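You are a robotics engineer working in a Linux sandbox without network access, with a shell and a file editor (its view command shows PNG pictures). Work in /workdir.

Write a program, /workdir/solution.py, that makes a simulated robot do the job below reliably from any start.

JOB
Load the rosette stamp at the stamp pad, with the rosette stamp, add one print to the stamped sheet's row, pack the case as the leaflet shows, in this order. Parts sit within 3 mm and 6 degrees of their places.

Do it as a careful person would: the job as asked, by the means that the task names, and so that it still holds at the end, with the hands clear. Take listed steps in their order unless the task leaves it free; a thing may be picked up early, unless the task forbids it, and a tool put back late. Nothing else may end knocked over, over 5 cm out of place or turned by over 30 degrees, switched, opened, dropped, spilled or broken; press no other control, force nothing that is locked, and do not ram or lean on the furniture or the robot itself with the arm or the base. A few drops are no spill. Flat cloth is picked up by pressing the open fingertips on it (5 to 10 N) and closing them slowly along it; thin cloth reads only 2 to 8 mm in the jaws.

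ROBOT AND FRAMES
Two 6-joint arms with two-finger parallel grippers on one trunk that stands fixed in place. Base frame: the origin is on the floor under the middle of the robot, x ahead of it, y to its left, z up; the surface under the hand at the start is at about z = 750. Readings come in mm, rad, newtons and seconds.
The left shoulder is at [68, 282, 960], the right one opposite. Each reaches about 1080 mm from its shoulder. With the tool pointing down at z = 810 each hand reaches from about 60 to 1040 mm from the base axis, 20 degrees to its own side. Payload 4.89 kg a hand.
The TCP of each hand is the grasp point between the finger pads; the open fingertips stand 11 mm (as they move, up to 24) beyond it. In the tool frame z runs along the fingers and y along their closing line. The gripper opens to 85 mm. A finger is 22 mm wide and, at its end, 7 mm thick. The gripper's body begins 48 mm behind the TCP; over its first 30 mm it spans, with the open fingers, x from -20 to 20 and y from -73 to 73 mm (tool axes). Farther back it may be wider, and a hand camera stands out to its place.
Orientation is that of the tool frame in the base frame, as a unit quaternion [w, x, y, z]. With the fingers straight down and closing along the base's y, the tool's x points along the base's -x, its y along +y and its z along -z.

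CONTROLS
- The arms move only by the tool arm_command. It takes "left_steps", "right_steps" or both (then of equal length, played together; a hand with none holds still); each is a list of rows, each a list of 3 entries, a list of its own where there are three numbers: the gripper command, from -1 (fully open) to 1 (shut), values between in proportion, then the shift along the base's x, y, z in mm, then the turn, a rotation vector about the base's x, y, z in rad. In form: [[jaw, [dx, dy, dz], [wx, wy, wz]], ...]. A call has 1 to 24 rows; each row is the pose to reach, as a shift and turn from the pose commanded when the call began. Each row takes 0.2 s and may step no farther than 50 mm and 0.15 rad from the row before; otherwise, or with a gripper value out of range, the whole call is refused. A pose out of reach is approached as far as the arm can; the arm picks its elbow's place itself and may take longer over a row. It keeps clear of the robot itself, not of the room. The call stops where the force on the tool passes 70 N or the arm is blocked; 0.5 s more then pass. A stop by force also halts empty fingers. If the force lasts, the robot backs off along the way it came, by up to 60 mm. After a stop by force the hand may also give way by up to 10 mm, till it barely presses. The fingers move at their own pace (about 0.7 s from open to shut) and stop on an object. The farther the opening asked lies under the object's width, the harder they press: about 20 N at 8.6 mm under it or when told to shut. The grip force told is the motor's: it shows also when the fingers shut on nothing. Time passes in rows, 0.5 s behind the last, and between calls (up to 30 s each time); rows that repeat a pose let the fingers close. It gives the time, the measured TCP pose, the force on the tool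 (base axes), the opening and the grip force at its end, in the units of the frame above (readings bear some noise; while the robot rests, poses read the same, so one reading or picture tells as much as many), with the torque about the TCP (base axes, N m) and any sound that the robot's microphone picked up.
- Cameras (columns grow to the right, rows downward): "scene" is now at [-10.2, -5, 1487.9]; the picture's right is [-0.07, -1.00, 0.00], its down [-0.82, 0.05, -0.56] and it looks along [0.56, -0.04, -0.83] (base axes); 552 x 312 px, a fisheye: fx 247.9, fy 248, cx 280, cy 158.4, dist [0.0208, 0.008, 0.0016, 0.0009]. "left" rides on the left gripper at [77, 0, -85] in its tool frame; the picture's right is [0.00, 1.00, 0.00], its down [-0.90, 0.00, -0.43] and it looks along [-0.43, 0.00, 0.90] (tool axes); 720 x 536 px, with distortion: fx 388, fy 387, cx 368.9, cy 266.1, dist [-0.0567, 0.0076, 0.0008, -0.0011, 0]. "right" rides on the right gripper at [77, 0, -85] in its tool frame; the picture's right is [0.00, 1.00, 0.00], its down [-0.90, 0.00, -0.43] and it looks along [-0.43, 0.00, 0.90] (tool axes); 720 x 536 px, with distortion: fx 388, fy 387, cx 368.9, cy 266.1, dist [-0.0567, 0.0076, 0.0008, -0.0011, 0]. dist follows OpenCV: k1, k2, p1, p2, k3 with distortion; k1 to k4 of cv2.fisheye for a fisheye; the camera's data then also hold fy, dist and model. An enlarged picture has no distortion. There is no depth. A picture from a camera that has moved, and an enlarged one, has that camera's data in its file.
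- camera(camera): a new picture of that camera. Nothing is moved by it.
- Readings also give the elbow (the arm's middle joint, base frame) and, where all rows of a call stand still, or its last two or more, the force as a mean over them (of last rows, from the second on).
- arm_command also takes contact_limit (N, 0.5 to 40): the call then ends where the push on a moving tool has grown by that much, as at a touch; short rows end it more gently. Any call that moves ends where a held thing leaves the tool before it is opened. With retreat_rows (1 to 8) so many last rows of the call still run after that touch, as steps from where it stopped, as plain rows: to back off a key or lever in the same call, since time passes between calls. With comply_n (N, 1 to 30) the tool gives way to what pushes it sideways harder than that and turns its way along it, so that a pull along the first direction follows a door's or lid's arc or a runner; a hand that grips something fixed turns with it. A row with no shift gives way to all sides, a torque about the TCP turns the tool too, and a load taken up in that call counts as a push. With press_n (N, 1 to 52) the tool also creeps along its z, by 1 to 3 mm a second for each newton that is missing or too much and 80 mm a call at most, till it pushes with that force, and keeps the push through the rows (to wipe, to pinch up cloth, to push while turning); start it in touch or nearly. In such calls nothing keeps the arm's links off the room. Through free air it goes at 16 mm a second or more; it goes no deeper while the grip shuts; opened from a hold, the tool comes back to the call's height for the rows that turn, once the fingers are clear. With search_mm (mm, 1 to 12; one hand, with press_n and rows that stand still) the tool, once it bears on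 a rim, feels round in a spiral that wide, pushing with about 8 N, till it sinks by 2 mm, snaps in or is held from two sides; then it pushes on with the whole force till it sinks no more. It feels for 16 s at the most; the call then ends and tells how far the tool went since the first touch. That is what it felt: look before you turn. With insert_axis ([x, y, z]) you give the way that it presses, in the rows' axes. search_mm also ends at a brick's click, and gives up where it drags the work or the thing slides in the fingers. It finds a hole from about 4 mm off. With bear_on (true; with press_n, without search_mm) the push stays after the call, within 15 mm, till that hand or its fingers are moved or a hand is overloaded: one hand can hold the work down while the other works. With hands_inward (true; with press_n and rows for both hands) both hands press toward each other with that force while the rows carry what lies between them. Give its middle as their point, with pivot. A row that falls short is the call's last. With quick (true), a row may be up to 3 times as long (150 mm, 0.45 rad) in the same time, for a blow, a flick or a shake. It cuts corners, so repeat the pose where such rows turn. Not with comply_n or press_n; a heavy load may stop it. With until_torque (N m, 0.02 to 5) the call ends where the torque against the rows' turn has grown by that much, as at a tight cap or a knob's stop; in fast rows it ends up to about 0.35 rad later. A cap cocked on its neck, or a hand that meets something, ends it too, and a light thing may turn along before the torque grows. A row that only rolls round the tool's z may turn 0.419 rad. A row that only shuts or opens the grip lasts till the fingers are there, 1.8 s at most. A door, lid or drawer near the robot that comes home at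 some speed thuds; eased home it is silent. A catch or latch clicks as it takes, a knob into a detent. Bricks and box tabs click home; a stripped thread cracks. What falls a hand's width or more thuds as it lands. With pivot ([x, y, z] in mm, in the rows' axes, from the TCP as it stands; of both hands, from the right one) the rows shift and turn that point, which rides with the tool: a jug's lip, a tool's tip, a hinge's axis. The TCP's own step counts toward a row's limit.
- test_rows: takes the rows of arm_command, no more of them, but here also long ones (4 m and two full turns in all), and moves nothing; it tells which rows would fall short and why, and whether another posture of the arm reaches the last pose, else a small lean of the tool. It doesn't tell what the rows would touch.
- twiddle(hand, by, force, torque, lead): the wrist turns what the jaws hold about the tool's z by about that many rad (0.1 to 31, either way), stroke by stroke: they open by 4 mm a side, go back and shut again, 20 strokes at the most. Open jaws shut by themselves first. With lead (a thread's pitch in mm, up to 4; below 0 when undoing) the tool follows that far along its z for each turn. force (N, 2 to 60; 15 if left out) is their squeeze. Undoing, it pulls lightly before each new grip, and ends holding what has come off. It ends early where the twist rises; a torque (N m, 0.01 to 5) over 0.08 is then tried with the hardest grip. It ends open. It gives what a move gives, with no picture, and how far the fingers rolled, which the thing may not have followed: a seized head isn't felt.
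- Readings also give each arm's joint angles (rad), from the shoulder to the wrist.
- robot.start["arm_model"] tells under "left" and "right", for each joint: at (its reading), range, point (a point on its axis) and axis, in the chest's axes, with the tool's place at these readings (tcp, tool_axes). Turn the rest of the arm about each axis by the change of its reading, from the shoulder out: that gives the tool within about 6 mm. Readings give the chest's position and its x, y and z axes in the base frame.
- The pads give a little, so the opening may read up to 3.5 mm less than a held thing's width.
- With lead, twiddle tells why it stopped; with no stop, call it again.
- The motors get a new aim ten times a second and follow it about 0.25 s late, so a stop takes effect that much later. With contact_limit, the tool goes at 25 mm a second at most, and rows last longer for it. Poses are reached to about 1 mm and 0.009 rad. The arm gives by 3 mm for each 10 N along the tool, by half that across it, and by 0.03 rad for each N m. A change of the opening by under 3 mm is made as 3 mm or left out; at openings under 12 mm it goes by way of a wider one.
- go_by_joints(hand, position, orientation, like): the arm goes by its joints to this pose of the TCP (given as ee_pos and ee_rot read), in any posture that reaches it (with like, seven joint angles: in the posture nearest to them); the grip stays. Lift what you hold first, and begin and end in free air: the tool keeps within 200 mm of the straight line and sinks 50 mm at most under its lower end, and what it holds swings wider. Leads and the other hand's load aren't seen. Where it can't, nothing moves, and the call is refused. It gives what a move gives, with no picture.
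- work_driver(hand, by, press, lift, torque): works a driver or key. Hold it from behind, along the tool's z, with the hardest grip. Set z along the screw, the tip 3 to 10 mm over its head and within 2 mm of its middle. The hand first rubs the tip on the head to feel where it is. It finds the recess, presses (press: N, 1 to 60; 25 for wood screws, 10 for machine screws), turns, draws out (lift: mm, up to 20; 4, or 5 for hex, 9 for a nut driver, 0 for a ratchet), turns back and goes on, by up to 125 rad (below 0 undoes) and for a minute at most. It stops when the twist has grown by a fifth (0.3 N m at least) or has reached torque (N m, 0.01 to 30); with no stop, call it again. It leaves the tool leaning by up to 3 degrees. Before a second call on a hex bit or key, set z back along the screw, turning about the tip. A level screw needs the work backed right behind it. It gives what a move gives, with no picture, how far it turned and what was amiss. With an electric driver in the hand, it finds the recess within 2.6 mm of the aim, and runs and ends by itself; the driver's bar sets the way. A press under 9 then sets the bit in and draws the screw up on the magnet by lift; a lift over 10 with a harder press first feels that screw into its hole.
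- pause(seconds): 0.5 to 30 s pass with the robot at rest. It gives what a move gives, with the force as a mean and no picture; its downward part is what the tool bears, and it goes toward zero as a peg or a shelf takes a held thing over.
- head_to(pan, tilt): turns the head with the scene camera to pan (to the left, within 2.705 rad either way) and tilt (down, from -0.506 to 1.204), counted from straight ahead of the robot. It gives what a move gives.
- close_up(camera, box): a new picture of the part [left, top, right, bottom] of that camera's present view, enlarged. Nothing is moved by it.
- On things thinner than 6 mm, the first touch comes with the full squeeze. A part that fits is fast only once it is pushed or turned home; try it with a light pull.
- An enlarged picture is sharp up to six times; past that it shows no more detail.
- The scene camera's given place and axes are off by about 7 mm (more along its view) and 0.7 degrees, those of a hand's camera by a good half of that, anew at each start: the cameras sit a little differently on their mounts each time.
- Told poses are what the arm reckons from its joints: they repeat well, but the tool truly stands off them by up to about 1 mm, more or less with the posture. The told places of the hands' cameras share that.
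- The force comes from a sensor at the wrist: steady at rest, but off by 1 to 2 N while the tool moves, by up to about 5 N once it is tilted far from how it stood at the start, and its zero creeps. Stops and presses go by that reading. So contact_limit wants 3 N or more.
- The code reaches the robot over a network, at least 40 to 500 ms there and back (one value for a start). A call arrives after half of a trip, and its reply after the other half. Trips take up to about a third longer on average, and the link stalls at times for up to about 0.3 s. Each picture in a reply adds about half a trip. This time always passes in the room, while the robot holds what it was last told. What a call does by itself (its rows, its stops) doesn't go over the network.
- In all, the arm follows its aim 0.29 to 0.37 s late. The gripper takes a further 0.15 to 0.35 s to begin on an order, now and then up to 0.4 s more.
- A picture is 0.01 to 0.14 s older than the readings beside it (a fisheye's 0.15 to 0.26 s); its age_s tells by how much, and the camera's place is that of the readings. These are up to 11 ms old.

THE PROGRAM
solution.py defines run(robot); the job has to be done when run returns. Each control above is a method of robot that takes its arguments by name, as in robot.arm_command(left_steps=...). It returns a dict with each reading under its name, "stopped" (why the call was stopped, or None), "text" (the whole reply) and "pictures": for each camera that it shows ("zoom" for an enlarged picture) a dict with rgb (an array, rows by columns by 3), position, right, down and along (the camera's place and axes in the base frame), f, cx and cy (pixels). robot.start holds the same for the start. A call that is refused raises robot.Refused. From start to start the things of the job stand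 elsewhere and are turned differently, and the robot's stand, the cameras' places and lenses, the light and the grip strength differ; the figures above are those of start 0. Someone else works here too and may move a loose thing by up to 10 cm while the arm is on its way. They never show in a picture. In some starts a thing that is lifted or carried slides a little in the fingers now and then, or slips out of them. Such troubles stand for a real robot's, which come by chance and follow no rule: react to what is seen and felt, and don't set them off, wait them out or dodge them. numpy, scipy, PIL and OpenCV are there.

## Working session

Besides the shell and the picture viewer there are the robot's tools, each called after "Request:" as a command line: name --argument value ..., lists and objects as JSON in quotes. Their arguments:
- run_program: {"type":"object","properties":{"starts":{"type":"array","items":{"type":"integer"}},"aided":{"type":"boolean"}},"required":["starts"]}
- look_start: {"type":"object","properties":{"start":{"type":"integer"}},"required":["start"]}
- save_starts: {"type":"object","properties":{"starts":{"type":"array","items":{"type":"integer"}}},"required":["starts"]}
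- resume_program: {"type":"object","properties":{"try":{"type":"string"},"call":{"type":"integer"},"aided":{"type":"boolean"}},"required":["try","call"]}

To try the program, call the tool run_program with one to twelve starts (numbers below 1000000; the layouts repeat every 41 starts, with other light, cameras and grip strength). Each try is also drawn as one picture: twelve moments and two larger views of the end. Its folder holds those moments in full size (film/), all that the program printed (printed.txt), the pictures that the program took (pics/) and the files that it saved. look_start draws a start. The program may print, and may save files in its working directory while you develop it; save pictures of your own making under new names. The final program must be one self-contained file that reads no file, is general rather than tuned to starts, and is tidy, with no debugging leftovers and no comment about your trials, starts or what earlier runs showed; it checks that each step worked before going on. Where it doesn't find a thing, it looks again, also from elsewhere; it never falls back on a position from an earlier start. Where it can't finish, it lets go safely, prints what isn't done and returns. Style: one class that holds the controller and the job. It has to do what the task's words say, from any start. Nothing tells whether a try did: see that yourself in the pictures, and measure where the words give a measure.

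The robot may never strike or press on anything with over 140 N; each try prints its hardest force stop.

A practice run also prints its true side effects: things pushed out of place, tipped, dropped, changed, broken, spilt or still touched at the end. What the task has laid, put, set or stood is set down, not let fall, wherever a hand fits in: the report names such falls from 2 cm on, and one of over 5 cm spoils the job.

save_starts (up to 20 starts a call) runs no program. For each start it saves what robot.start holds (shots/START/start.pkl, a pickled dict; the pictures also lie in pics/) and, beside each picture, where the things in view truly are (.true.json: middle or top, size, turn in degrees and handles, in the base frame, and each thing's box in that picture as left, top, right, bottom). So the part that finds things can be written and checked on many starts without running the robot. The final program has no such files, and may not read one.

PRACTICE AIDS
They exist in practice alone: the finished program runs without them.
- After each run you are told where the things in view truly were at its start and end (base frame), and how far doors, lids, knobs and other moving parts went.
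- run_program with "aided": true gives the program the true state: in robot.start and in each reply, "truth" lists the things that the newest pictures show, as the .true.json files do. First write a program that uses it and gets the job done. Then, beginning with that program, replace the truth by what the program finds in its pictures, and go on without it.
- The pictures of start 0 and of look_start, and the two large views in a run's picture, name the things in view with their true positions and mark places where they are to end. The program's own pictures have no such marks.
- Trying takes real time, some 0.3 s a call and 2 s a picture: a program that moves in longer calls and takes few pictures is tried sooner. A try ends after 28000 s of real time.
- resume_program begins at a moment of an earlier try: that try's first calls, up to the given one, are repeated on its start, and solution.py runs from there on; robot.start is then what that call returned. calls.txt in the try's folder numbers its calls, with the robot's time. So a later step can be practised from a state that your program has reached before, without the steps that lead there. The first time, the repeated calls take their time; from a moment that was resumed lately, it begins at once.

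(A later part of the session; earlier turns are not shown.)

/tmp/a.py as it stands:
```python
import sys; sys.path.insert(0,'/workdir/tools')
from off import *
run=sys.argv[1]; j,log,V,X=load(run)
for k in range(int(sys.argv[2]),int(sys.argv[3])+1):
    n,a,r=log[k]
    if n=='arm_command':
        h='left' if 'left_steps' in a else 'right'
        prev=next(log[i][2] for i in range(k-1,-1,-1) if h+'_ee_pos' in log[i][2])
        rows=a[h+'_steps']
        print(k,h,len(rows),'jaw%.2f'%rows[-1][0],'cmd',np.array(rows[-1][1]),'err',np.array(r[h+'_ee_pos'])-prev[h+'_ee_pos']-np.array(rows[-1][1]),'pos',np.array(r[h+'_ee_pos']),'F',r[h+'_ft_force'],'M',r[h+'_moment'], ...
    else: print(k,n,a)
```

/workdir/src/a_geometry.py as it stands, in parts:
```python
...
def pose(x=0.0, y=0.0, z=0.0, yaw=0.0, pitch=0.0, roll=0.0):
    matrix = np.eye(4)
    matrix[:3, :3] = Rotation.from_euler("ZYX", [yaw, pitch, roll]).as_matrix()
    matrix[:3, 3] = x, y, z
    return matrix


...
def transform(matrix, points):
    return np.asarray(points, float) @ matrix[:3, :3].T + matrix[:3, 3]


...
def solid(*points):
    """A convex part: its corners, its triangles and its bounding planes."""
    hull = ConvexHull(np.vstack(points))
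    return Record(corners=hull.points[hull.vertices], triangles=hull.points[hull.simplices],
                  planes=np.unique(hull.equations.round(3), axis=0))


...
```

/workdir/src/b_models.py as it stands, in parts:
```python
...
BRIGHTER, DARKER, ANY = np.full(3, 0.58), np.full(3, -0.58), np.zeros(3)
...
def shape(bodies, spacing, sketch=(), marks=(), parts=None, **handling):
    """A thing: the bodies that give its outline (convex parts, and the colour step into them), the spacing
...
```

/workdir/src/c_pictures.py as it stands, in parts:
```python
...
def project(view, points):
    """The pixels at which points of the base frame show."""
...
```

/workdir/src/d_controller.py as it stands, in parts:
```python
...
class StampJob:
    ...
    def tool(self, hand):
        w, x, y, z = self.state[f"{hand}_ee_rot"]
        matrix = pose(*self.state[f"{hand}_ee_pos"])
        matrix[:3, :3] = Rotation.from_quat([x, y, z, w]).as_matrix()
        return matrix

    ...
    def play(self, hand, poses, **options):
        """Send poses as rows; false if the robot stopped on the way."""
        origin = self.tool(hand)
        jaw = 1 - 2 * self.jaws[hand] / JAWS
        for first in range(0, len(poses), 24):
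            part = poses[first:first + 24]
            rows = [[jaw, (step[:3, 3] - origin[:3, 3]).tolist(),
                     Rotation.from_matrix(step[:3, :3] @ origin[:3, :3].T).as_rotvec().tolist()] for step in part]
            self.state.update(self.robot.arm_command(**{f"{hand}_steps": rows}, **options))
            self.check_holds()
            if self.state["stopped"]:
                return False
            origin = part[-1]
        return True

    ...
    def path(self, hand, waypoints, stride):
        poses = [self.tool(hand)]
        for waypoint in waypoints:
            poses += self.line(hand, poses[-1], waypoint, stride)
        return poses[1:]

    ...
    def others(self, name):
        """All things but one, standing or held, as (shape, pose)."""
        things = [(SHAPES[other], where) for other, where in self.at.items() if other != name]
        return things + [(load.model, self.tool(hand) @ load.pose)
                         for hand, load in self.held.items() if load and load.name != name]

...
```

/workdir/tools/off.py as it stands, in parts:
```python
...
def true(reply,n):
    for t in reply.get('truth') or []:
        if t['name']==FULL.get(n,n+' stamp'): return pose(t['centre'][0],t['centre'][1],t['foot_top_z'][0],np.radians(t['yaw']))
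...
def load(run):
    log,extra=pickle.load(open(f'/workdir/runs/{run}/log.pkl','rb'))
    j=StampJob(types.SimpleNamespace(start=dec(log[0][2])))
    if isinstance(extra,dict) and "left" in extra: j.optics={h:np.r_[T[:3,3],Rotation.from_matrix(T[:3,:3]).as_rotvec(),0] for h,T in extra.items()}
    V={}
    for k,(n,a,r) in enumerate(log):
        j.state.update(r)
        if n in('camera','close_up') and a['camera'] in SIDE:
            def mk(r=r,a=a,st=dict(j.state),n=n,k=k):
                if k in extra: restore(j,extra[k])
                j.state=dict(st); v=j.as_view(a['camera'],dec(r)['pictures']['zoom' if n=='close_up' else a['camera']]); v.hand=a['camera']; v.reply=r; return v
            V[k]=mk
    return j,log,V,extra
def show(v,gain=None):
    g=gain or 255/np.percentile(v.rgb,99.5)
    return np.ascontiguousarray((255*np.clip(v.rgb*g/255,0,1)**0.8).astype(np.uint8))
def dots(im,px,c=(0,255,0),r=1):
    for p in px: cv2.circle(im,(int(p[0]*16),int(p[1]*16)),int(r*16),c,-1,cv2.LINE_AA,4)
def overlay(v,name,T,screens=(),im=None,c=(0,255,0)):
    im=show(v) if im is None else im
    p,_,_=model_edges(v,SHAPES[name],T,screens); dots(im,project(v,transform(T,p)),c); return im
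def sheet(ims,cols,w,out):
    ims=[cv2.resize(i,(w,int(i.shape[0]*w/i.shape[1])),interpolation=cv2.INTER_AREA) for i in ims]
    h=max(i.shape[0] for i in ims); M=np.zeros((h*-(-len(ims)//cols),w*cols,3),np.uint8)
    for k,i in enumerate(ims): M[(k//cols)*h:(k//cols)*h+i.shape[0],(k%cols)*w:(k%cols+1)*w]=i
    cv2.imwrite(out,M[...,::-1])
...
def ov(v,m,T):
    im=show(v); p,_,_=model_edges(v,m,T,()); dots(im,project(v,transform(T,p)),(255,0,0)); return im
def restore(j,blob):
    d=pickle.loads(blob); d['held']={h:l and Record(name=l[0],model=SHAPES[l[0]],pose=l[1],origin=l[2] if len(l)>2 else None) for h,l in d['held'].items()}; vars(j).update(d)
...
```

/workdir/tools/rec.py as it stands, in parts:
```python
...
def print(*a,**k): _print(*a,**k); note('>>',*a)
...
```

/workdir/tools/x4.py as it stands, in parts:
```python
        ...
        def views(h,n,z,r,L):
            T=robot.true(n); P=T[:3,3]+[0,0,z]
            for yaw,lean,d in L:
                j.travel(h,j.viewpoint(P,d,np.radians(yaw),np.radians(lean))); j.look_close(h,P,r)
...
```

```bash
cd /workdir; for s in 17; do echo "=== $s"; grep -v '^>>' runs/022_start$s/trace.txt | tail -32 | head -20| cut -c1-170; done; echo == 18; grep -v '^>>' runs/022_start18/trace.txt | grep -m2 -B4 -A12 SETBACK | cut -c1-150 | head -24;  for s in 14 16 20; do echo "=== $s"; grep -v '^>>' runs/022_start$s/trace.txt | grep -B5 -A2 SETBACK | cut -c1-170; done
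```

```text
=== 17
#87 t189  still sheet True [821.8 110.1 750.1 | -90.7 t0.0] 1.00 
#88 t189  hold rosette [ 0.31  0.28 -0.16] [-0.62  1.2   0.16] 0.94 12.9 true [955.0, 123.0] 792.0 -60.0 t0
#90 t195  feel False [ 0.31 -0.01  0.57] [0.4 0.3 0. ]
#93 t198  still sheet True [821.7 110.4 750.1 | -90.7 t0.0] 1.00 
#94 t198  still rosette True [955.5 123.9 750.7 | 120.2 t0.0] 0.99 true [956.0, 124.0] 750.0 -60.0 t0
#102 t213 pressed [0.0, 1.7, 5.4, 8.7, 10.0, 10.3, -0.9]
#104 t215 exam rosette True [955.4 123.5 750.7 | 120.2 t0.0] 1.00 true [956.0, 124.0] 750.0 -60.0 t0
#104 t215 grip rosette ('left', [-135.0, -14.0, 0.0], [4.0, 4.0, 37.0])
#106 t218  still rosette True [955.3 123.5 750.5 | 120.2 t0.0] 0.99 true [956.0, 124.0] 750.0 -60.0 t0
#111 t228  still sheet True [821.8 110.1 750.1 | -90.7 t0.0] 1.00 
#112 t228 prints ([-39.17 133.33] [-64.67 133.83] [-15.17 133.83])
#116 t239 exam pad True [594.9 251.1 750.7 | -10.5 t0.0] 0.96 true [596.0, 251.0] 750.0 -10.0 t0
#116 t239 grip pad ('right', [0.0, -0.0, 0.0], [-0.0, 0.0, 23.0])
#118 t241  still pad True [594.7 250.9 750.8 | -10.5 t0.0] 0.96 true [596.0, 251.0] 750.0 -10.0 t0
#122 SETBACK the fingers did not close on the pad
#124 t249 exam pad True [594.7 250.9 750.7 | -10.4 t0.0] 0.96 true [596.0, 251.0] 750.0 -10.0 t0
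#124 t249 grip pad ('right', [0.0, -0.0, 0.0], [-0.0, 0.0, 23.0])
#126 t251  still pad True [594.7 250.9 750.8 | -10.4 t0.0] 0.97 true [596.0, 251.0] 750.0 -10.0 t0
#130 SETBACK the fingers did not close on the pad
#132 t259 exam pad True [594.7 250.9 750.7 | -10.4 t0.0] 0.95 true [596.0, 251.0] 750.0 -10.0 t0
== 18
#67 t134  feel True [0.2  0.25 0.1 ] [ 0.1 -0.6  0.3]
#71 t141 exam rosette True [911.2 177.0 751.0 | 71.0 t0.0] 1.00 true [911.0, 178.0] 750.0 -109.0 t0
#71 t141 grip rosette ('left', [-135.0, -14.0, 0.0], [4.0, 4.0, 37.0])
#73 t145  still rosette True [911.0 176.8 750.9 | 71.0 t0.0] 1.00 true [911.0, 178.0] 750.0 -109.0 t0
#77 SETBACK the fingers did not close on the rosette
#79 t156 exam rosette False guess [911.0 176.8 750.9 | 71.0 t0.0] 1.00 true [1004.0, 186.0] 750.0 -82.0 t0
#85 t166 exam rosette False guess [721.0 220.5 750.0 | 0.0 t0.0] 1.00 true [1004.0, 186.0] 750.0 -82.0 t0
#87 t170 exam rosette False guess [562.0 169.5 750.0 | 0.0 t0.0] 1.00 true [1004.0, 186.0] 750.0 -82.0 t0
#89 t172 exam rosette False guess [581.5 129.0 750.0 | 0.0 t0.0] 1.00 true [1004.0, 186.0] 750.0 -82.0 t0
#93 t179 exam rosette False guess [721.0 228.5 750.0 | 0.0 t0.0] 1.00 true [1004.0, 186.0] 750.0 -82.0 t0
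#95 t183 exam rosette False guess [596.5 161.0 750.0 | 0.0 t0.0] 1.00 true [1004.0, 186.0] 750.0 -82.0 t0
#99 t189 exam rosette False guess [573.5 120.0 750.0 | 0.0 t0.0] 1.00 true [1004.0, 186.0] 750.0 -82.0 t0
#101 t191 exam rosette False guess [524.0 183.0 750.0 | 0.0 t0.0] 1.00 true [1004.0, 186.0] 750.0 -82.0 t0
#105 t197 exam rosette False guess [613.0 -263.0 750.0 | 0.0 t0.0] 1.00 true [1004.0, 186.0] 750.0 -82.0 t0
#107 t200 exam rosette False guess [577.0 -219.5 750.0 | 0.0 t0.0] 1.00 true [1004.0, 186.0] 750.0 -82.0 t0
#107 SETBACK the rosette is nowhere to be seen
#109 t204 exam rosette False guess [911.0 176.8 750.9 | 71.0 t0.0] 1.00 true [1004.0, 186.0] 750.0 -82.0 t0
#115 t213 exam rosette False guess [721.0 220.5 750.0 | 0.0 t0.0] 1.00 true [1004.0, 186.0] 750.0 -82.0 t0
#117 t217 exam rosette False guess [565.0 168.0 750.0 | 0.0 t0.0] 1.00 true [1004.0, 186.0] 750.0 -82.0 t0
#119 t220 exam rosette False guess [583.0 130.5 750.0 | 0.0 t0.0] 1.00 true [1004.0, 186.0] 750.0 -82.0 t0
#123 t227 exam rosette False guess [721.0 228.5 750.0 | 0.0 t0.0] 1.00 true [1004.0, 186.0] 750.0 -82.0 t0
#125 t231 exam rosette False guess [595.0 161.0 750.0 | 0.0 t0.0] 1.00 true [1004.0, 186.0] 750.0 -82.0 t0
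#129 t237 exam rosette False guess [572.0 120.0 750.0 | 0.0 t0.0] 1.00 true [1004.0, 186.0] 750.0 -82.0 t0
#131 t239 exam rosette False guess [524.0 183.0 750.0 | 0.0 t0.0] 1.00 true [1004.0, 186.0] 750.0 -82.0 t0
=== 14
#52 t110  feel True [-0.54  0.3   0.48] [-0.4  0.1  0.6]
#56 t116 spot [439.6 -5.8 750.0 | 0.0 t0.0]
#58 t120 exam pad True [807.7 352.5 750.7 | -52.8 t0.0] 0.99 true [808.0, 352.0] 750.0 -52.0 t0
#58 t120 grip pad ('left', [0.0, -0.0, 0.0], [-0.0, 0.0, 23.0])
#60 t125  still pad True [808.2 352.2 750.7 | -52.8 t0.0] 0.86 true [808.0, 352.0] 750.0 -52.0 t0
#62 SETBACK the fingers met something on their way to the pad
#64 t134 spot [491.6 206.2 750.0 | 0.0 t0.0]
#66 t138 exam pad False guess [808.2 352.2 750.7 | -52.8 t0.0] 0.00 true [866.0, 388.0] 750.0 -52.0 t0
=== 16
#194 t380 exam star True [789.0 102.7 750.1 | 12.0 t0.0] 1.00 true [789.0, 102.0] 750.0 -132.0 t0
#194 t380 grip star ('left', [-45.0, -14.0, 0.0], [-4.0, 4.0, 37.0])
#196 t384  still star True [789.2 102.5 750.5 | 12.0 t0.0] 1.00 true [789.0, 102.0] 750.0 -132.0 t0
#201 t396  still case True [587.0 -281.8 749.8 | -88.3 t0.1] 0.99 true [586.0, -282.0] 750.0 -88.0 t0
#204 t407  feel True [178.29 386.56  -1.35] [-0.4  0.   0. ]
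#206 SETBACK the star cannot be made out in the fingers
#208 t413 exam star True [789.9 102.4 750.2 | 8.1 t0.0] 1.00 true [789.0, 102.0] 750.0 -136.0 t0
#208 t413 grip star ('left', [-45.0, -14.0, 0.0], [-4.0, 4.0, 37.0])
--
#273 t537  hold moon [-1.08 -0.68  1.54] [ 0.1  -1.96 -0.02] 1.00 12.8 true [567.0, -289.0] 791.0 -88.0 t0
#275 t543  feel True [-0.55 -0.34  2.63] [0.  0.2 1.8]
#279 t549 exam moon True [562.9 -287.7 759.4 | -86.7 t10.9] 1.00 true [566.0, -288.0] 755.0 -87.0 t11
#279 t549  still case True [586.0 -281.5 750.3 | -88.0 t0.0] 1.00 true [586.0, -282.0] 750.0 -88.0 t0
#279 t549 PLACED moon False [-0.26 -3.3   3.46] 1.37 10.92
#279 SETBACK the moon does not sit right
#281 t553 exam moon True [563.4 -287.3 759.3 | -87.2 t10.9] 1.00 true [566.0, -288.0] 755.0 -87.0 t11
#281 t553 grip moon ('right', [45.0, 0.0, 0.0], [-0.0, -0.0, 35.0])
=== 20
#136 t292  still case True [614.6 -336.8 749.9 | -92.3 t0.0] 1.00 true [615.0, -337.0] 750.0 -92.0 t0
#136 t292 PLACED pad True [0.22 0.7  0.52] 0.28 0.02
#138 t296 exam lid True [536.8 -57.9 751.2 | -23.6 t0.0] 1.00 true [537.0, -58.0] 750.0 -24.0 t0
#138 t296 grip lid ('right', [0.0, -0.0, 0.0], [52.0, 0.0, 25.0])
#140 t302  still lid True [536.4 -58.3 750.9 | -23.6 t0.0] 1.00 true [537.0, -58.0] 750.0 -24.0 t0
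#144 SETBACK the fingers did not close on the lid
#146 t315 exam lid False guess [536.4 -58.3 750.9 | -23.6 t0.0] 0.26 true [470.0, -121.0] 750.0 -25.0 t0
#150 t322 exam lid True [469.3 -121.4 750.4 | -24.5 t0.0] 1.00 true [470.0, -121.0] 750.0 -25.0 t0
--
#326 t661  hold hood [-0.44  0.23  0.42] [-0.03  0.04  0.05] 0.86 22.0 true [614.0, -336.0] 791.0 -92.0 t0
#328 t669  feel True [0.01 0.27 0.26] [ 0.5 -0.3  0.7]
#332 t674 exam hood True [612.5 -336.9 758.0 | 87.7 t4.2] 0.72 true [615.0, -336.0] 756.0 -92.0 t0
#332 t674  still case False [614.7 -336.6 750.0 | -92.3 t0.0] 0.00 true [615.0, -337.0] 750.0 -92.0 t0
#332 t674 PLACED hood False [ 0.31 -2.21  2.41] -0.01 4.19
#332 SETBACK the hood does not sit right
#334 t676 exam hood True [612.9 -334.6 759.5 | 87.7 t0.4] 0.73 true [615.0, -336.0] 756.0 -92.0 t0
#334 t676 grip hood ('right', [-90.0, -0.0, 0.0], [0.0, 0.0, 62.0])
#336 t679  still hood True [613.5 -331.8 762.7 | 87.9 t0.0] 0.52 true [615.0, -336.0] 756.0 -92.0 t0
#341 t688  still case False [614.7 -336.6 750.0 | -92.3 t0.0] 0.00 true [615.0, -333.0] 750.0 -92.0 t0
#343 t691 exam case True [614.9 -332.7 749.8 | -92.2 t0.0] 0.86 true [615.0, -333.0] 750.0 -92.0 t0
#345 t694  still case True [614.5 -332.8 749.8 | -92.2 t0.0] 0.89 true [615.0, -333.0] 750.0 -92.0 t0
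#348 t701  feel True [ 0.11  4.57 13.66] [0.  0.1 1. ]
#350 SETBACK the hood cannot be made out in the fingers
#352 t706 exam hood True [615.6 -332.1 755.5 | 87.6 t0.0] 0.72 true [616.0, -332.0] 756.0 -92.0 t0
#352 t706 grip hood ('right', [-90.0, -0.0, 0.0], [0.0, 0.0, 62.0])
--
#360 t718  hold hood [-0.04  0.29  0.03] [-0.17  0.03 -0.02] 0.82 22.0 true [615.0, -332.0] 792.0 -92.0 t0
#362 t726  feel True [0.19 0.2  0.47] [0.  0.5 2.4]
#366 t731 exam hood True [613.0 -333.2 758.8 | 87.9 t2.9] 0.71 true [615.0, -333.0] 756.0 -92.0 t0
#366 t731  still case False [614.9 -332.8 750.1 | -92.2 t0.0] 0.00 true [615.0, -333.0] 750.0 -92.0 t0
#366 t731 PLACED hood False [ 0.5  -1.89  3.09] 0.09 2.95
#366 SETBACK the hood does not sit right
#368 t734 exam hood False guess [613.0 -333.2 758.8 | 87.9 t2.9] 0.74 true [615.0, -333.0] 756.0 -92.0 t0
#372 t741 exam hood True [614.8 -332.6 756.5 | -92.1 t0.0] 0.84 true [615.0, -333.0] 756.0 -92.0 t0
```

```bash
cd /workdir; python3 /tmp/a.py 022_start17 59 63 | cut -c1-200; python3 /tmp/a.py 022_start17 117 122 | cut -c1-200; grep -h "hold pad" runs/02*/trace.txt | awk '{print $(NF-6), $(NF-7)}' | tr '\n' ';' ; cat > /tmp/t.py <<'E'
import sys,re; sys.path.insert(0,'/workdir/tools')
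from off import *
ims=[]
j,log,V,X=load('022_start17')
for k in (118,):
    v=V[k](); ims.append(overlay(v,'pad',j.at['pad']))
j,log,V,X=load('022_start18')
for k in (81,83):
    if k in V:
        v=V[k](); im=show(v); dots(im,project(v,[[1004,186,800]]),(255,0,0),3); ims.append(im)
j,log,V,X=load('022_start16'); v=V[202](); l=j.held[v.hand]; ims.append(overlay(v,'star',v.tool@l.pose,j.others('star')))
j,log,V,X=load('022_start20')
for k in (332,366):
    v=V[k](); restore(j,X[k+1]); ims.append(overlay(v,'hood',j.at['hood'],j.others('hood')))
sheet(ims,3,520,'/tmp/m.png')
E
python3 /tmp/t.py
```

```text
59 left 20 jaw-0.62 cmd [-32.62 -19.48 -33.78] err [ 0.22 -0.22 -0.12] pos [882.9 400.  822.7] F [-0.2, 0.1, 0.0] M [-0.03, -0.06, 0.01] op 69.4 
60 close_up {'camera': 'left', 'box': [186, 142, 557, 419]}
61 left 11 jaw-0.62 cmd [  0.35   0.43 -49.54] err [ 0.15 -0.53 -0.16] pos [883.4 399.9 773. ] F [0.1, -0.1, -0.1] M [0.02, -0.01, 0.01] op 69.4 
62 left 1 jaw1.00 cmd [0. 0. 0.] err [0.  0.  0.2] pos [883.4 399.9 773.2] F [0.0, 0.2, 0.4] M [-0.02, -0.03, 0.0] op 60.5 
63 left 8 jaw1.00 cmd [ 0.  0. 34.] err [-0.2  0.1 -0.1] pos [883.2 400.  807.1] F [-0.3, 0.1, -1.2] M [0.0, -0.05, -0.02] op 60.5 
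117 right 20 jaw-0.62 cmd [  2.85 -18.57 -53.16] err [-2.05 17.57 53.66] pos [592.9 268.7 876.9] F [-0.6, -0.4, 0.1] M [0.04, -0.09, 0.0] op 69.0 
118 close_up {'camera': 'right', 'box': [224, 101, 514, 317]}
119 right 23 jaw-0.62 cmd [   1.82  -17.78 -103.56] err [ -1.82  17.88 103.56] pos [592.9 268.8 876.9] F [-0.7, -0.5, 0.0] M [0.07, -0.13, -0.03] op 69.0 
120 right 1 jaw1.00 cmd [0. 0. 0.] err [ 0.   0.  -0.1] pos [592.9 268.8 876.8] F [-0.3, -0.3, 0.1] M [0.02, -0.07, -0.03] op 0.0 
121 right 1 jaw-0.62 cmd [0. 0. 0.] err [0. 0. 0.] pos [592.9 268.8 876.8] F [-0.6, -0.8, 0.4] M [0.11, -0.1, -0.03] op 68.6 
122 right 2 jaw-0.62 cmd [ 0.  0. 50.] err [  0.   0. -50.] pos [592.9 268.8 876.8] F [-0.7, -0.9, -0.1] M [0.12, -0.13, -0.03] op 68.6 
60.5 0.97;60.5 0.77;60.5 0.84;60.5 0.83;60.3 0.95;60.3 0.80;60.5 0.92;60.5 0.85;60.3 0.90;60.3 0.87;60.4 0.93;60.4 0.79;60.4 0.90;60.4 0.88;60.5 0.97;60.5 0.72;60.5 0.91;60.5 0.82;60.5 0.80;60.5 0.84;60.4 0.95;60.4 0.82;60.5 0.94;60.5 0.76;60.4 0.97;60.4 0.83;60.4 0.68;60.3 0.92;60.3 0.89;60.5 0.97;60.5 0.82;60.4 0.92;60.4 0.86;60.5 0.93;60.5 0.77;60.5 0.95;60.5 0.83;60.5 0.93;60.5 0.82;60.5 0.96;60.5 0.74;60.5 0.96;60.5 0.83;60.5 0.92;60.5 0.82;60.5 0.92;60.5 0.85;60.5 0.94;60.5 0.94;60.5 0.98;60.5 0.77;60.4 0.93;60.4 0.85;60.5 0.95;60.5 0.83;
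```

View /tmp/m.png

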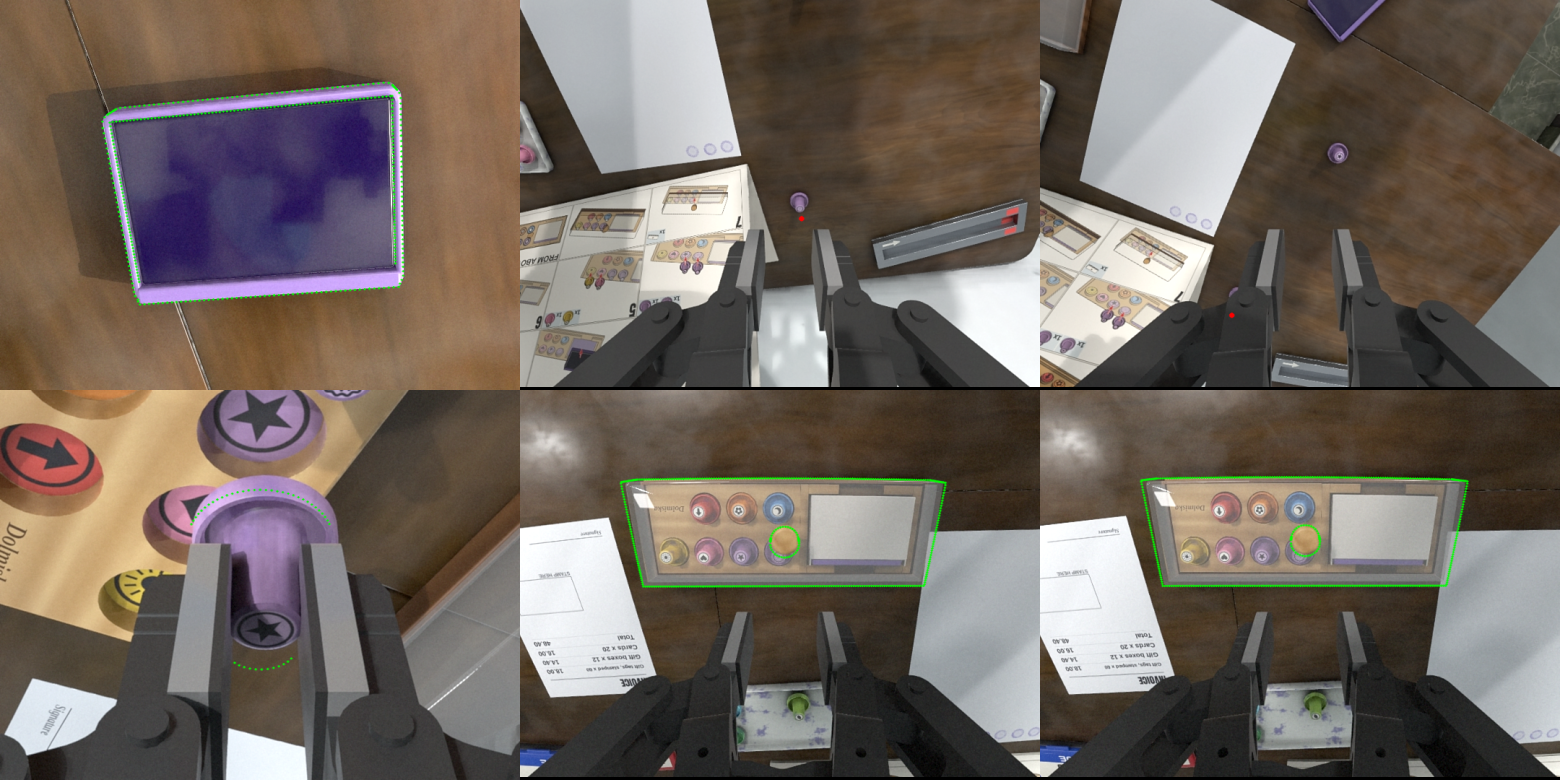

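```bash
cd /workdir; cat > /tmp/t.py <<'E'
import sys,re; sys.path.insert(0,'/workdir/tools')
from off import *
j,log,V,X=load('022_start17')
for k in (113,114,115,117,119):
    n,a,r=log[k]; print(k,n,r.get('stopped'),r['text'][:900].replace('\n',' | ')); print()
import collections
c=collections.Counter()
for run in sorted(glob.glob('/workdir/runs/02*')):
    log,_=pickle.load(open(run+'/log.pkl','rb'))
    for k,(n,a,r) in enumerate(log):
        if n=='arm_command':
            h='left' if 'left_steps' in a else 'right'
            prev=next(log[i][2] for i in range(k-1,-1,-1) if h+'_ee_pos' in log[i][2])
            e=np.linalg.norm(np.array(r[h+'_ee_pos'])-prev[h+'_ee_pos']-np.array(a[h+'_steps'][-1][1]))
            if e>6 and not r['stopped'] and 'start17' not in run: print(os.path.basename(run),k,h,round(e,1),r[h+'_ee_pos'],r['text'][:200].replace('\n',' | '))
E
python3 /tmp/t.py
```

```text
113 arm_command None time: 232.2 | left_ee_pos: [819.4, 359.2, 829.1] | left_ee_rot: [0.124, -0.118, 0.985, 0.014] | left_ft_force: [0.3, 0.2, -0.2] | left_mean force: [0.32, 0.41, -0.33] | left_moment: [-0.03, 0.05, -0.03] | left_opening: 12.9 | left_gripper_force: 28.2 | left_joint angles: [-0.086, 0.73, 0.0, 1.492, 2.468, 1.606, 0.148] | left_elbow: [343.0, 437.3, 1277.0] | right_ee_pos: [330.3, -659.9, 1049.9] | right_ee_rot: [0.001, 0.0, 1.0, 0.002] | right_ft_force: [-1.0, -0.7, 0.0] | right_mean force: [-0.94, -0.66, 0.1] | right_moment: [0.07, -0.14, -0.02] | right_opening: 85.0 | right_gripper_force: 0.1 | right_joint angles: [-1.108, -0.363, 0.0, 2.1, 1.737, 1.569, -1.108] | right_elbow: [-0.9, -281.9, 1357.0] | left joints allow a turn about the tool's z of: [3.142, -2.793] | chest position: [0.1, -0.1, 960.2] | chest axes: [[1.0, 0.0001, 0.0], [-0.0001, 1.0, 0.0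], [0.0, 0.0, 1.0]] | head pan, tilt: [0.106, 0.82]

114 arm_command None time: 238.0 | left_ee_pos: [819.5, 358.9, 829.1] | left_ee_rot: [0.124, -0.118, 0.985, 0.014] | left_ft_force: [0.4, 0.1, 0.1] | left_moment: [-0.02, 0.06, -0.02] | left_opening: 12.9 | left_gripper_force: 27.7 | left_joint angles: [-0.086, 0.73, 0.0, 1.491, 2.468, 1.606, 0.148] | left_elbow: [343.0, 437.3, 1277.0] | right_ee_pos: [583.1, 239.7, 883.2] | right_ee_rot: [0.01, -0.612, 0.79, -0.028] | right_ft_force: [-0.6, -0.5, -0.1] | right_moment: [0.05, -0.07, 0.0] | right_opening: 85.0 | right_gripper_force: 0.0 | right_joint angles: [0.757, 0.955, 0.0, 0.827, 1.796, 1.63, -0.562] | right_elbow: [307.1, -177.0, 1206.0] | right joints allow a turn about the tool's z of: [3.491, -2.443] | chest position: [0.1, -0.1, 960.2] | chest axes: [[1.0, 0.0001, 0.0], [-0.0001, 1.0, 0.0], [0.0, 0.0, 1.0]] | head pan, tilt: [0.106, 0.82]

115 arm_command None time: 239.0 | left_ee_pos: [819.7, 358.4, 829.2] | left_ee_rot: [0.124, -0.117, 0.985, 0.014] | left_ft_force: [0.5, 0.8, -0.5] | left_moment: [-0.1, 0.05, -0.03] | left_opening: 12.9 | left_gripper_force: 27.1 | left_joint angles: [-0.084, 0.73, 0.0, 1.491, 2.468, 1.607, 0.148] | left_elbow: [343.0, 437.3, 1277.0] | right_ee_pos: [592.1, 269.7, 876.4] | right_ee_rot: [0.01, -0.628, 0.778, -0.029] | right_ft_force: [-0.7, -0.7, -0.4] | right_moment: [0.08, -0.14, -0.01] | right_opening: 85.0 | right_gripper_force: 0.1 | right_joint angles: [0.777, 1.061, 0.0, 0.641, 1.714, 1.63, -0.583] | right_elbow: [319.9, -155.0, 1167.9] | right hand out of reach, approached as far as the arm can: row 1 (row 1: the arm would meet the other arm; short by 11.0 mm and 0.017 rad) | right joints allow a turn about the tool's z of: [0.0, 0.0] | chest position: [0.2, 0.1, 960.2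] | chest axes: [[1.0, 0.0, -0.0001], [0.0, 1.0, -0.0002], [0.0001, 0.

117 arm_command None time: 241.4 | left_ee_pos: [819.6, 358.5, 829.3] | left_ee_rot: [0.124, -0.117, 0.985, 0.014] | left_ft_force: [0.5, 0.3, -0.6] | left_moment: [-0.04, 0.05, -0.02] | left_opening: 12.9 | left_gripper_force: 27.9 | left_joint angles: [-0.084, 0.73, 0.0, 1.491, 2.468, 1.606, 0.148] | left_elbow: [343.0, 437.3, 1277.0] | right_ee_pos: [592.9, 268.7, 876.9] | right_ee_rot: [0.009, -0.6, 0.799, -0.029] | right_ft_force: [-0.6, -0.4, 0.1] | right_moment: [0.04, -0.09, 0.0] | right_opening: 69.0 | right_gripper_force: 0.0 | right_joint angles: [0.775, 1.063, 0.0, 0.635, 1.709, 1.63, -0.515] | right_elbow: [319.8, -155.1, 1167.0] | right hand out of reach, approached as far as the arm can: row 4 (row 4: the arm would meet the other arm; short by 2.0 mm and 0.122 rad) | right joints allow a turn about the tool's z of: [0.0, 0.0] | chest position: [0.1, -0.1, 960.2] | chest axes: [[1.0, 0.0, 0.0], [0.0, 1.0, 0.0], [0.0, 0.0, 1.0]] | head 

119 arm_command None time: 242.8 | left_ee_pos: [819.6, 358.5, 829.3] | left_ee_rot: [0.124, -0.117, 0.985, 0.014] | left_ft_force: [0.5, 0.2, -0.4] | left_moment: [-0.02, 0.06, -0.01] | left_opening: 12.9 | left_gripper_force: 27.9 | left_joint angles: [-0.084, 0.73, 0.0, 1.491, 2.468, 1.606, 0.148] | left_elbow: [343.0, 437.3, 1277.0] | right_ee_pos: [592.9, 268.8, 876.9] | right_ee_rot: [0.009, -0.597, 0.802, -0.029] | right_ft_force: [-0.7, -0.5, 0.0] | right_moment: [0.07, -0.13, -0.03] | right_opening: 69.0 | right_gripper_force: 0.1 | right_joint angles: [0.775, 1.063, 0.0, 0.634, 1.707, 1.63, -0.506] | right_elbow: [319.8, -155.1, 1167.0] | right hand out of reach, approached as far as the arm can: row 1 (row 1: the arm would meet the other arm;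 short by 4.0 mm and 0.087 rad) | right joints allow a turn about the tool's z of: [0.0, 0.0] | chest position: [0.1, -0.1, 960.2] | chest axes: [[1.0, 0.0, 0.0], [0.0, 1.0, 0.0], [0.0, 0.0, 1.0]] | h

020_start1 102 left 6.0 [906.9, -25.7, 833.2] time: 207.4 | left_ee_pos: [906.9, -25.7, 833.2] | left_ee_rot: [0.195, 0.122, 0.973, -0.025] | left_ft_force: [-0.1, -1.2, 0.3] | left_moment: [0.12, 0.0, 0.06] | left_opening: 0.0 | left_gripper_force: 16.0 | lef
020_start1 114 right 23.4 [558.6, 131.7, 877.1] time: 231.1 | left_ee_pos: [769.9, 210.0, 829.7] | left_ee_rot: [0.128, 0.005, 0.992, -0.002] | left_ft_force: [0.1, -0.9, 0.8] | left_moment: [0.07, 0.04, 0.05] | left_opening: 13.1 | left_gripper_force: 20.8 | le
020_start21 103 left 6.9 [954.8, 74.1, 831.2] time: 211.7 | left_ee_pos: [954.8, 74.1, 831.2] | left_ee_rot: [0.199, 0.131, 0.971, -0.027] | left_ft_force: [-0.7, -0.9, -0.6] | left_moment: [0.15, -0.09, 0.04] | left_opening: 0.0 | left_gripper_force: 33.1 | l
020_start21 217 right 156.6 [750.6, 232.5, 918.9] time: 474.6 | left_ee_pos: [816.8, 308.6, 829.0] | left_ee_rot: [0.122, -0.123, 0.985, 0.013] | left_ft_force: [-1.2, 1.5, 1.4] | left_moment: [-0.1, 0.0, -0.26] | left_opening: 12.9 | left_gripper_force: 41.2 | le
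020_start21 219 right 411.9 [750.4, 232.8, 918.8] time: 477.3 | left_ee_pos: [816.9, 308.5, 828.8] | left_ee_rot: [0.122, -0.123, 0.985, 0.013] | left_ft_force: [-1.4, 1.7, 1.2] | left_moment: [-0.11, -0.04, -0.26] | left_opening: 12.9 | left_gripper_force: 40.3
020_start21 221 right 440.7 [750.3, 232.9, 918.8] time: 479.4 | left_ee_pos: [816.9, 308.5, 828.8] | left_ee_rot: [0.122, -0.123, 0.985, 0.013] | left_ft_force: [-1.3, 1.4, 1.4] | left_moment: [-0.09, -0.02, -0.25] | left_opening: 12.9 | left_gripper_force: 40.5
020_start21 223 right 224.5 [749.7, 232.6, 919.9] time: 481.3 | left_ee_pos: [816.9, 308.3, 829.0] | left_ee_rot: [0.122, -0.123, 0.985, 0.013] | left_ft_force: [-1.5, 1.4, 1.8] | left_moment: [-0.11, 0.01, -0.24] | left_opening: 12.9 | left_gripper_force: 40.5 | 
020_start21 227 right 186.2 [727.8, 242.2, 875.1] time: 487.3 | left_ee_pos: [817.0, 308.0, 828.9] | left_ee_rot: [0.123, -0.127, 0.984, 0.017] | left_ft_force: [-0.8, -0.7, 0.3] | left_moment: [0.11, -0.09, 0.01] | left_opening: 12.9 | left_gripper_force: 40.8 | 
020_start24 133 left 6.5 [960.9, 49.7, 832.6] time: 257.8 | left_ee_pos: [960.9, 49.7, 832.6] | left_ee_rot: [0.2, 0.072, 0.977, -0.014] | left_ft_force: [-0.2, -0.2, -0.8] | left_moment: [0.05, -0.05, 0.0] | left_opening: 0.0 | left_gripper_force: 26.0 | left
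020_start8 102 left 6.7 [949.3, -25.0, 831.6] time: 206.6 | left_ee_pos: [949.3, -25.0, 831.6] | left_ee_rot: [0.27, 0.134, 0.953, -0.04] | left_ft_force: [1.1, 1.3, -1.3] | left_moment: [-0.17, 0.03, -0.11] | left_opening: 0.0 | left_gripper_force: 20.9 | lef
021_start21 102 left 6.3 [955.2, 74.3, 831.7] time: 208.9 | left_ee_pos: [955.2, 74.3, 831.7] | left_ee_rot: [0.197, 0.13, 0.971, -0.025] | left_ft_force: [-0.5, -0.6, -0.4] | left_moment: [0.1, -0.06, 0.02] | left_opening: 0.0 | left_gripper_force: 33.3 | lef
021_start6 102 left 6.0 [861.1, 122.9, 833.1] time: 237.3 | left_ee_pos: [861.1, 122.9, 833.1] | left_ee_rot: [0.125, 0.121, 0.985, -0.014] | left_ft_force: [0.9, -0.1, -0.3] | left_moment: [0.0, 0.15, 0.02] | left_opening: 0.0 | left_gripper_force: 33.6 | lef
022_start10 112 right 16.6 [518.8, 143.6, 873.0] time: 232.8 | left_ee_pos: [718.6, 210.9, 829.0] | left_ee_rot: [0.123, 0.132, 0.984, -0.015] | left_ft_force: [-0.3, -0.5, 0.4] | left_moment: [0.03, -0.04, 0.04] | left_opening: 12.7 | left_gripper_force: 38.7 | 
022_start12 101 left 6.3 [859.7, 72.9, 832.1] time: 222.8 | left_ee_pos: [859.7, 72.9, 832.1] | left_ee_rot: [0.124, 0.136, 0.983, -0.017] | left_ft_force: [0.7, 0.0, 0.7] | left_moment: [0.05, 0.1, 0.0] | left_opening: 0.0 | left_gripper_force: 30.3 | left_jo
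022_start15 102 left 6.4 [904.2, -76.8, 832.8] time: 209.6 | left_ee_pos: [904.2, -76.8, 832.8] | left_ee_rot: [0.191, 0.248, 0.948, -0.048] | left_ft_force: [1.0, -0.1, 0.4] | left_moment: [0.01, 0.16, -0.07] | left_opening: 0.0 | left_gripper_force: 22.8 | le
022_start16 103 left 6.0 [907.4, -24.7, 832.9] time: 201.3 | left_ee_pos: [907.4, -24.7, 832.9] | left_ee_rot: [0.194, 0.138, 0.971, -0.026] | left_ft_force: [-0.9, 0.0, -0.9] | left_moment: [-0.01, -0.15, 0.0] | left_opening: 0.0 | left_gripper_force: 32.7 | l
022_start16 115 right 21.5 [556.2, 131.5, 876.3] time: 224.6 | left_ee_pos: [768.9, 210.9, 828.8] | left_ee_rot: [0.122, 0.001, 0.993, -0.002] | left_ft_force: [-0.7, 0.3, -0.4] | left_moment: [-0.04, -0.1, 0.0] | left_opening: 13.1 | left_gripper_force: 40.4 | l
022_start19 103 left 6.1 [809.8, -79.1, 832.4] time: 207.2 | left_ee_pos: [809.8, -79.1, 832.4] | left_ee_rot: [0.119, 0.259, 0.958, -0.034] | left_ft_force: [-1.1, 0.2, -0.4] | left_moment: [-0.05, -0.15, 0.0] | left_opening: 0.0 | left_gripper_force: 31.8 | l
022_start25 112 right 19.9 [552.0, 185.5, 875.6] time: 235.7 | left_ee_pos: [769.1, 262.5, 828.7] | left_ee_rot: [0.121, 0.131, 0.984, -0.012] | left_ft_force: [-0.1, -0.3, 0.0] | left_moment: [0.02, -0.02, -0.01] | left_opening: 12.9 | left_gripper_force: 43.4
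```

```bash
cd /workdir; cat > /tmp/t.py <<'E'
import sys,re; sys.path.insert(0,'/workdir/tools')
from off import *
ims=[]
j,log,V,X=load('022_start18')
for k in (81,91):
    v=V[k](); im=show(v); S=j.at['leaflet']
    for x in range(-250,251,50):
        for y in range(150,351,50): dots(im,project(v,transform(S,[[x,y,0]])),(255,0,0) if x else (0,0,255),2)
    ims.append(im)
sheet(ims,2,760,'/tmp/m.png')
im=cv2.imread('shots/18/pics/000_scene.png'); cv2.imwrite('/tmp/s.png',cv2.resize(im,None,fx=2,fy=2,interpolation=cv2.INTER_CUBIC))
print(sorted(V)[20:45])
E
python3 /tmp/t.py; python3 -c "
import json;d=json.load(open('/workdir/shots/18/pics/000_scene.true.json'));d=d if isinstance(d,list) else d.get('things',d)
for t in d: print(t['name'],t.get('centre'),t.get('size'))" | head -50 | tr '\n' ';'
```

```text
[43, 45, 50, 56, 58, 60, 65, 71, 73, 79, 81, 83, 85, 87, 89, 91, 93, 95, 97, 99, 101, 103, 105, 107, 109]
rosette stamp [911.0, 178.0, 763.0] [27.0, 27.0, 27.0];stamp pad [795.0, 246.0, 757.0] [86.0, 60.0, 14.0];stamped sheet [772.0, 9.0, 750.0] None;stamp case [593.0, -261.0, 756.0] [256.0, 92.0, 13.0];stamp pad lid [794.0, 246.0, 758.0] [92.0, 63.0, 13.0];star stamp [723.0, 224.0, 763.0] [27.0, 27.0, 27.0];heart stamp [871.0, -186.0, 767.0] [27.0, 27.0, 27.0];sun stamp [863.0, -232.0, 767.0] [27.0, 27.0, 27.0];moon stamp [861.0, -273.0, 767.0] [27.0, 27.0, 27.0];flower stamp [829.0, -183.0, 767.0] [27.0, 27.0, 27.0];arrow stamp [815.0, -268.0, 767.0] [27.0, 27.0, 27.0];clear hood [710.0, -255.0, 778.0] [254.0, 90.0, 56.0];drop stamp [813.0, -312.0, 767.0] [27.0, 27.0, 27.0];leaf stamp [818.0, -230.0, 767.0] [27.0, 27.0, 27.0];invoice [705.0, -475.0, 750.0] None;picture stamp tray [842.0, -250.0, 756.0] [190.0, 100.0, 12.0];
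```

View /tmp/m.png

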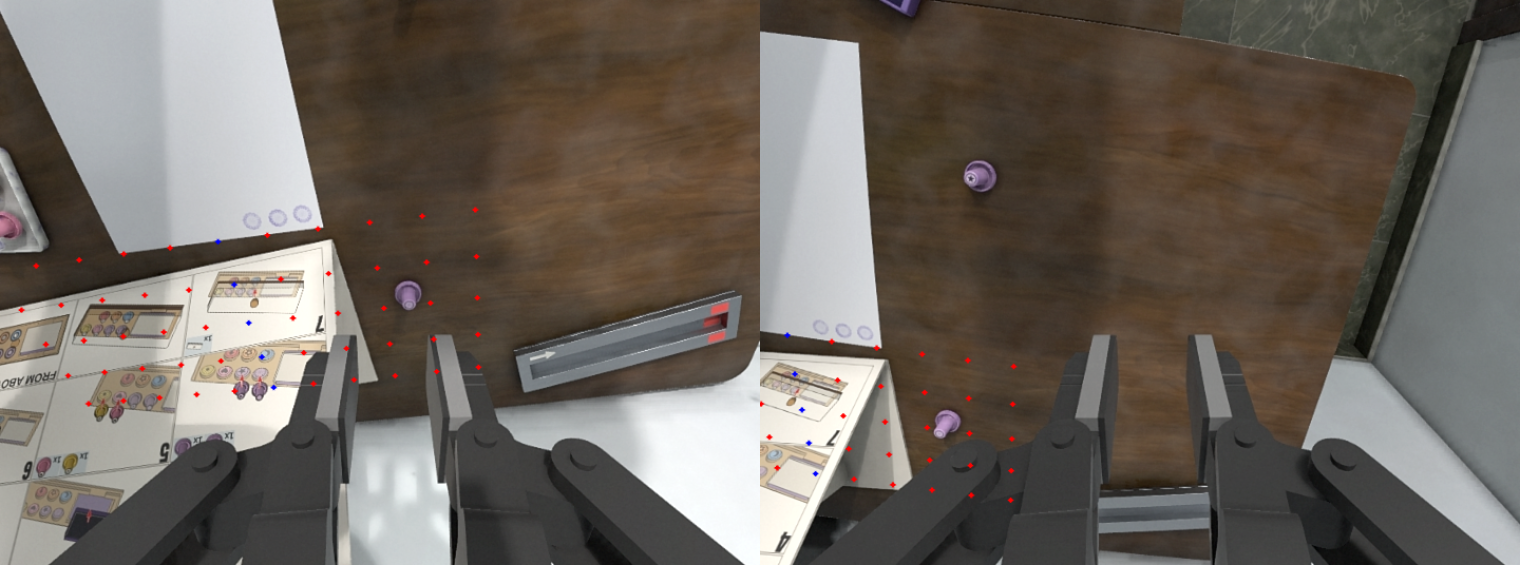

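View /tmp/s.png

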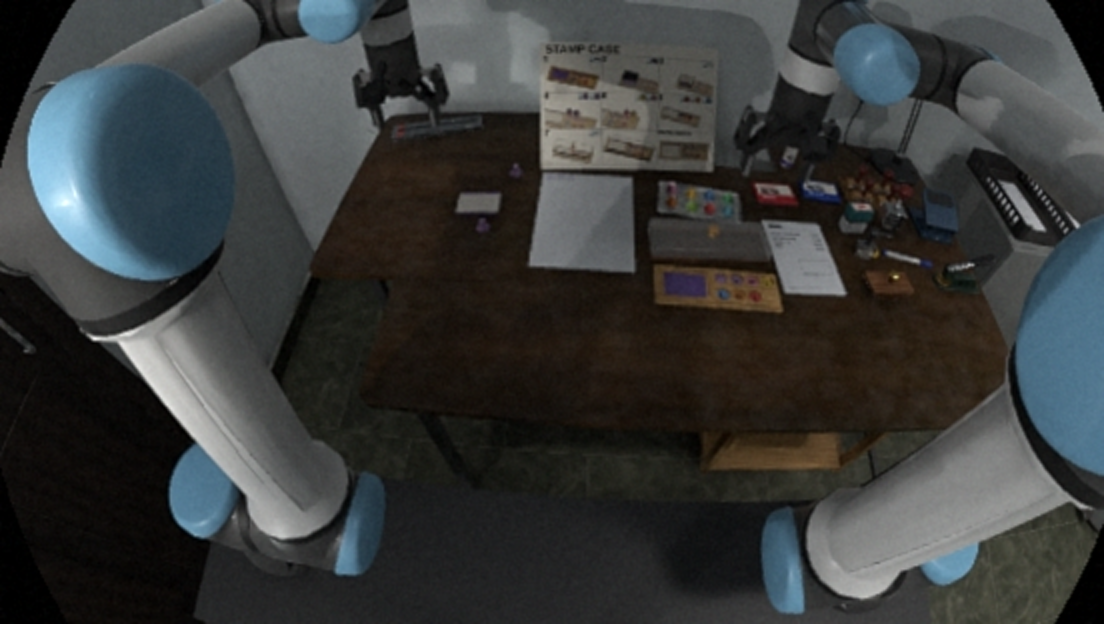

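```bash
cd /workdir; cat > /tmp/t.py <<'E'
import sys,re,json; sys.path.insert(0,'/workdir/tools')
from off import *
def scene(s):
    st=pickle.load(open(f'/workdir/shots/{s}/start.pkl','rb')); p=st['pictures']['scene']
    d=json.load(open(f'/workdir/shots/{s}/pics/000_scene.true.json')); d=d if isinstance(d,list) else d.get('things',d)
    sh=[t for t in d if t['name']=='stamped sheet'][0]; S=pose(sh['centre'][0],sh['centre'][1],750,np.radians(-90.3))
    R=np.array([p[a] for a in('right','down','along')]); K=np.array([[p['f'],0,p['cx']],[0,p['fy'],p['cy']],[0,0,1]])
    def pr(P):
        L=(transform(S,P)-p['position'])@R.T
        return cv2.fisheye.projectPoints(L[None],np.zeros(3),np.zeros(3),K,np.array(p['dist'],float))[0][0]
    return p,pr
p,pr=scene(18)
obs=np.array([(541,42),(718,47),(540,170),(714,171),(543,173),(633,175),(530,266),(635,271)])/2-0.25
def model(v): x0,x1,y0,h=v[:4]; return np.array([[x0,256,h],[x1,256,h],[x0,y0,0],[x1,y0,0],[-105,148.5,0],[105,148.5,0],[-105,-148.5,0],[105,-148.5,0]])
r=least_squares(lambda v:(pr(model(v))+v[4:6]-obs).ravel(),[-112,280,163,250,0,0]); print(r.x,np.abs(r.fun).max())
ims=[]
for s in (0,1,3,7,17,23,31,37,40,12,15,29):
    p,pr=scene(s); im=cv2.resize(p['rgb'],None,fx=3,fy=3,interpolation=cv2.INTER_CUBIC); im=(255*(im/max(np.percentile(im,99),1)).clip(0,1)**.8).astype(np.uint8)
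    q=(pr(model(r.x))+.5)*3-.5; dots(im,q,(255,0,0),3); c=q.mean(0).astype(int); im=cv2.copyMakeBorder(im,200,200,200,200,0); ims.append(im[c[1]-20:c[1]+400,c[0]:c[0]+420])
sheet(ims,6,260,'/tmp/m.png')
E
python3 /tmp/t.py
```

```text
[-117.87  282.69  167.76  291.8    -0.24   -2.97] 4.25164698710455
```

View /tmp/m.png

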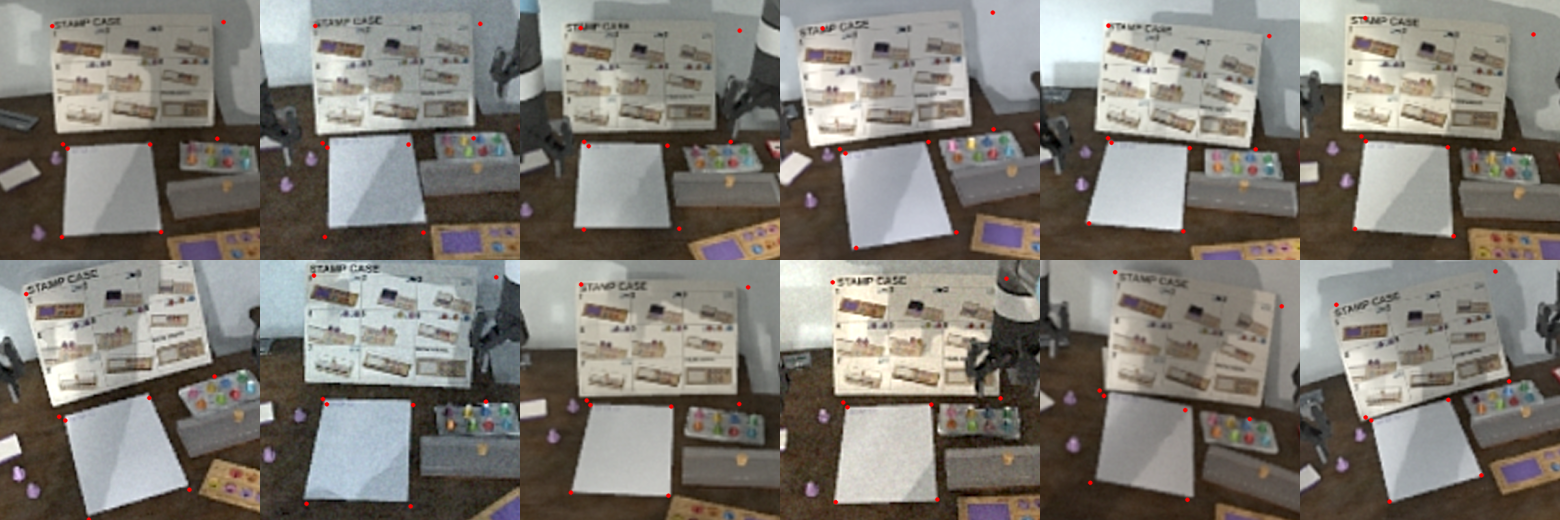

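```bash
cd /workdir; cat > /tmp/t.py <<'E'
import sys,re,json; sys.path.insert(0,'/workdir/tools')
from off import *
def make(D=185,H=280,W=400):
    def leaf(foot): return solid([[x,y+t,z] for x in(0,W) for y,z in((foot,0),(D/2,H)) for t in(0,0.6)])
    return shape([([leaf(0),leaf(D)],BRIGHTER)],4.0)
j,log,V,X=load('022_start18')
ks=[k for k in V if log[k][0]=='camera' and log[k][1]['camera']=='left' and 22<k<104]; print(ks)
S=None; views=[]
for k in ks:
    v=V[k](); views.append(v)
S=j.at['leaflet']; T=S@pose(-112,163,0,0.05)
ims=[ov(v,make(),T) for v in views]
for k,i in zip(ks,ims): cv2.putText(i,str(k),(5,40),0,1.5,(255,255,0),3)
sheet(ims,5,310,'/tmp/m.png')
E
python3 /tmp/t.py
```

```text
[24, 26, 28, 31, 35, 39, 41, 56, 81, 83, 91, 97, 103]
```

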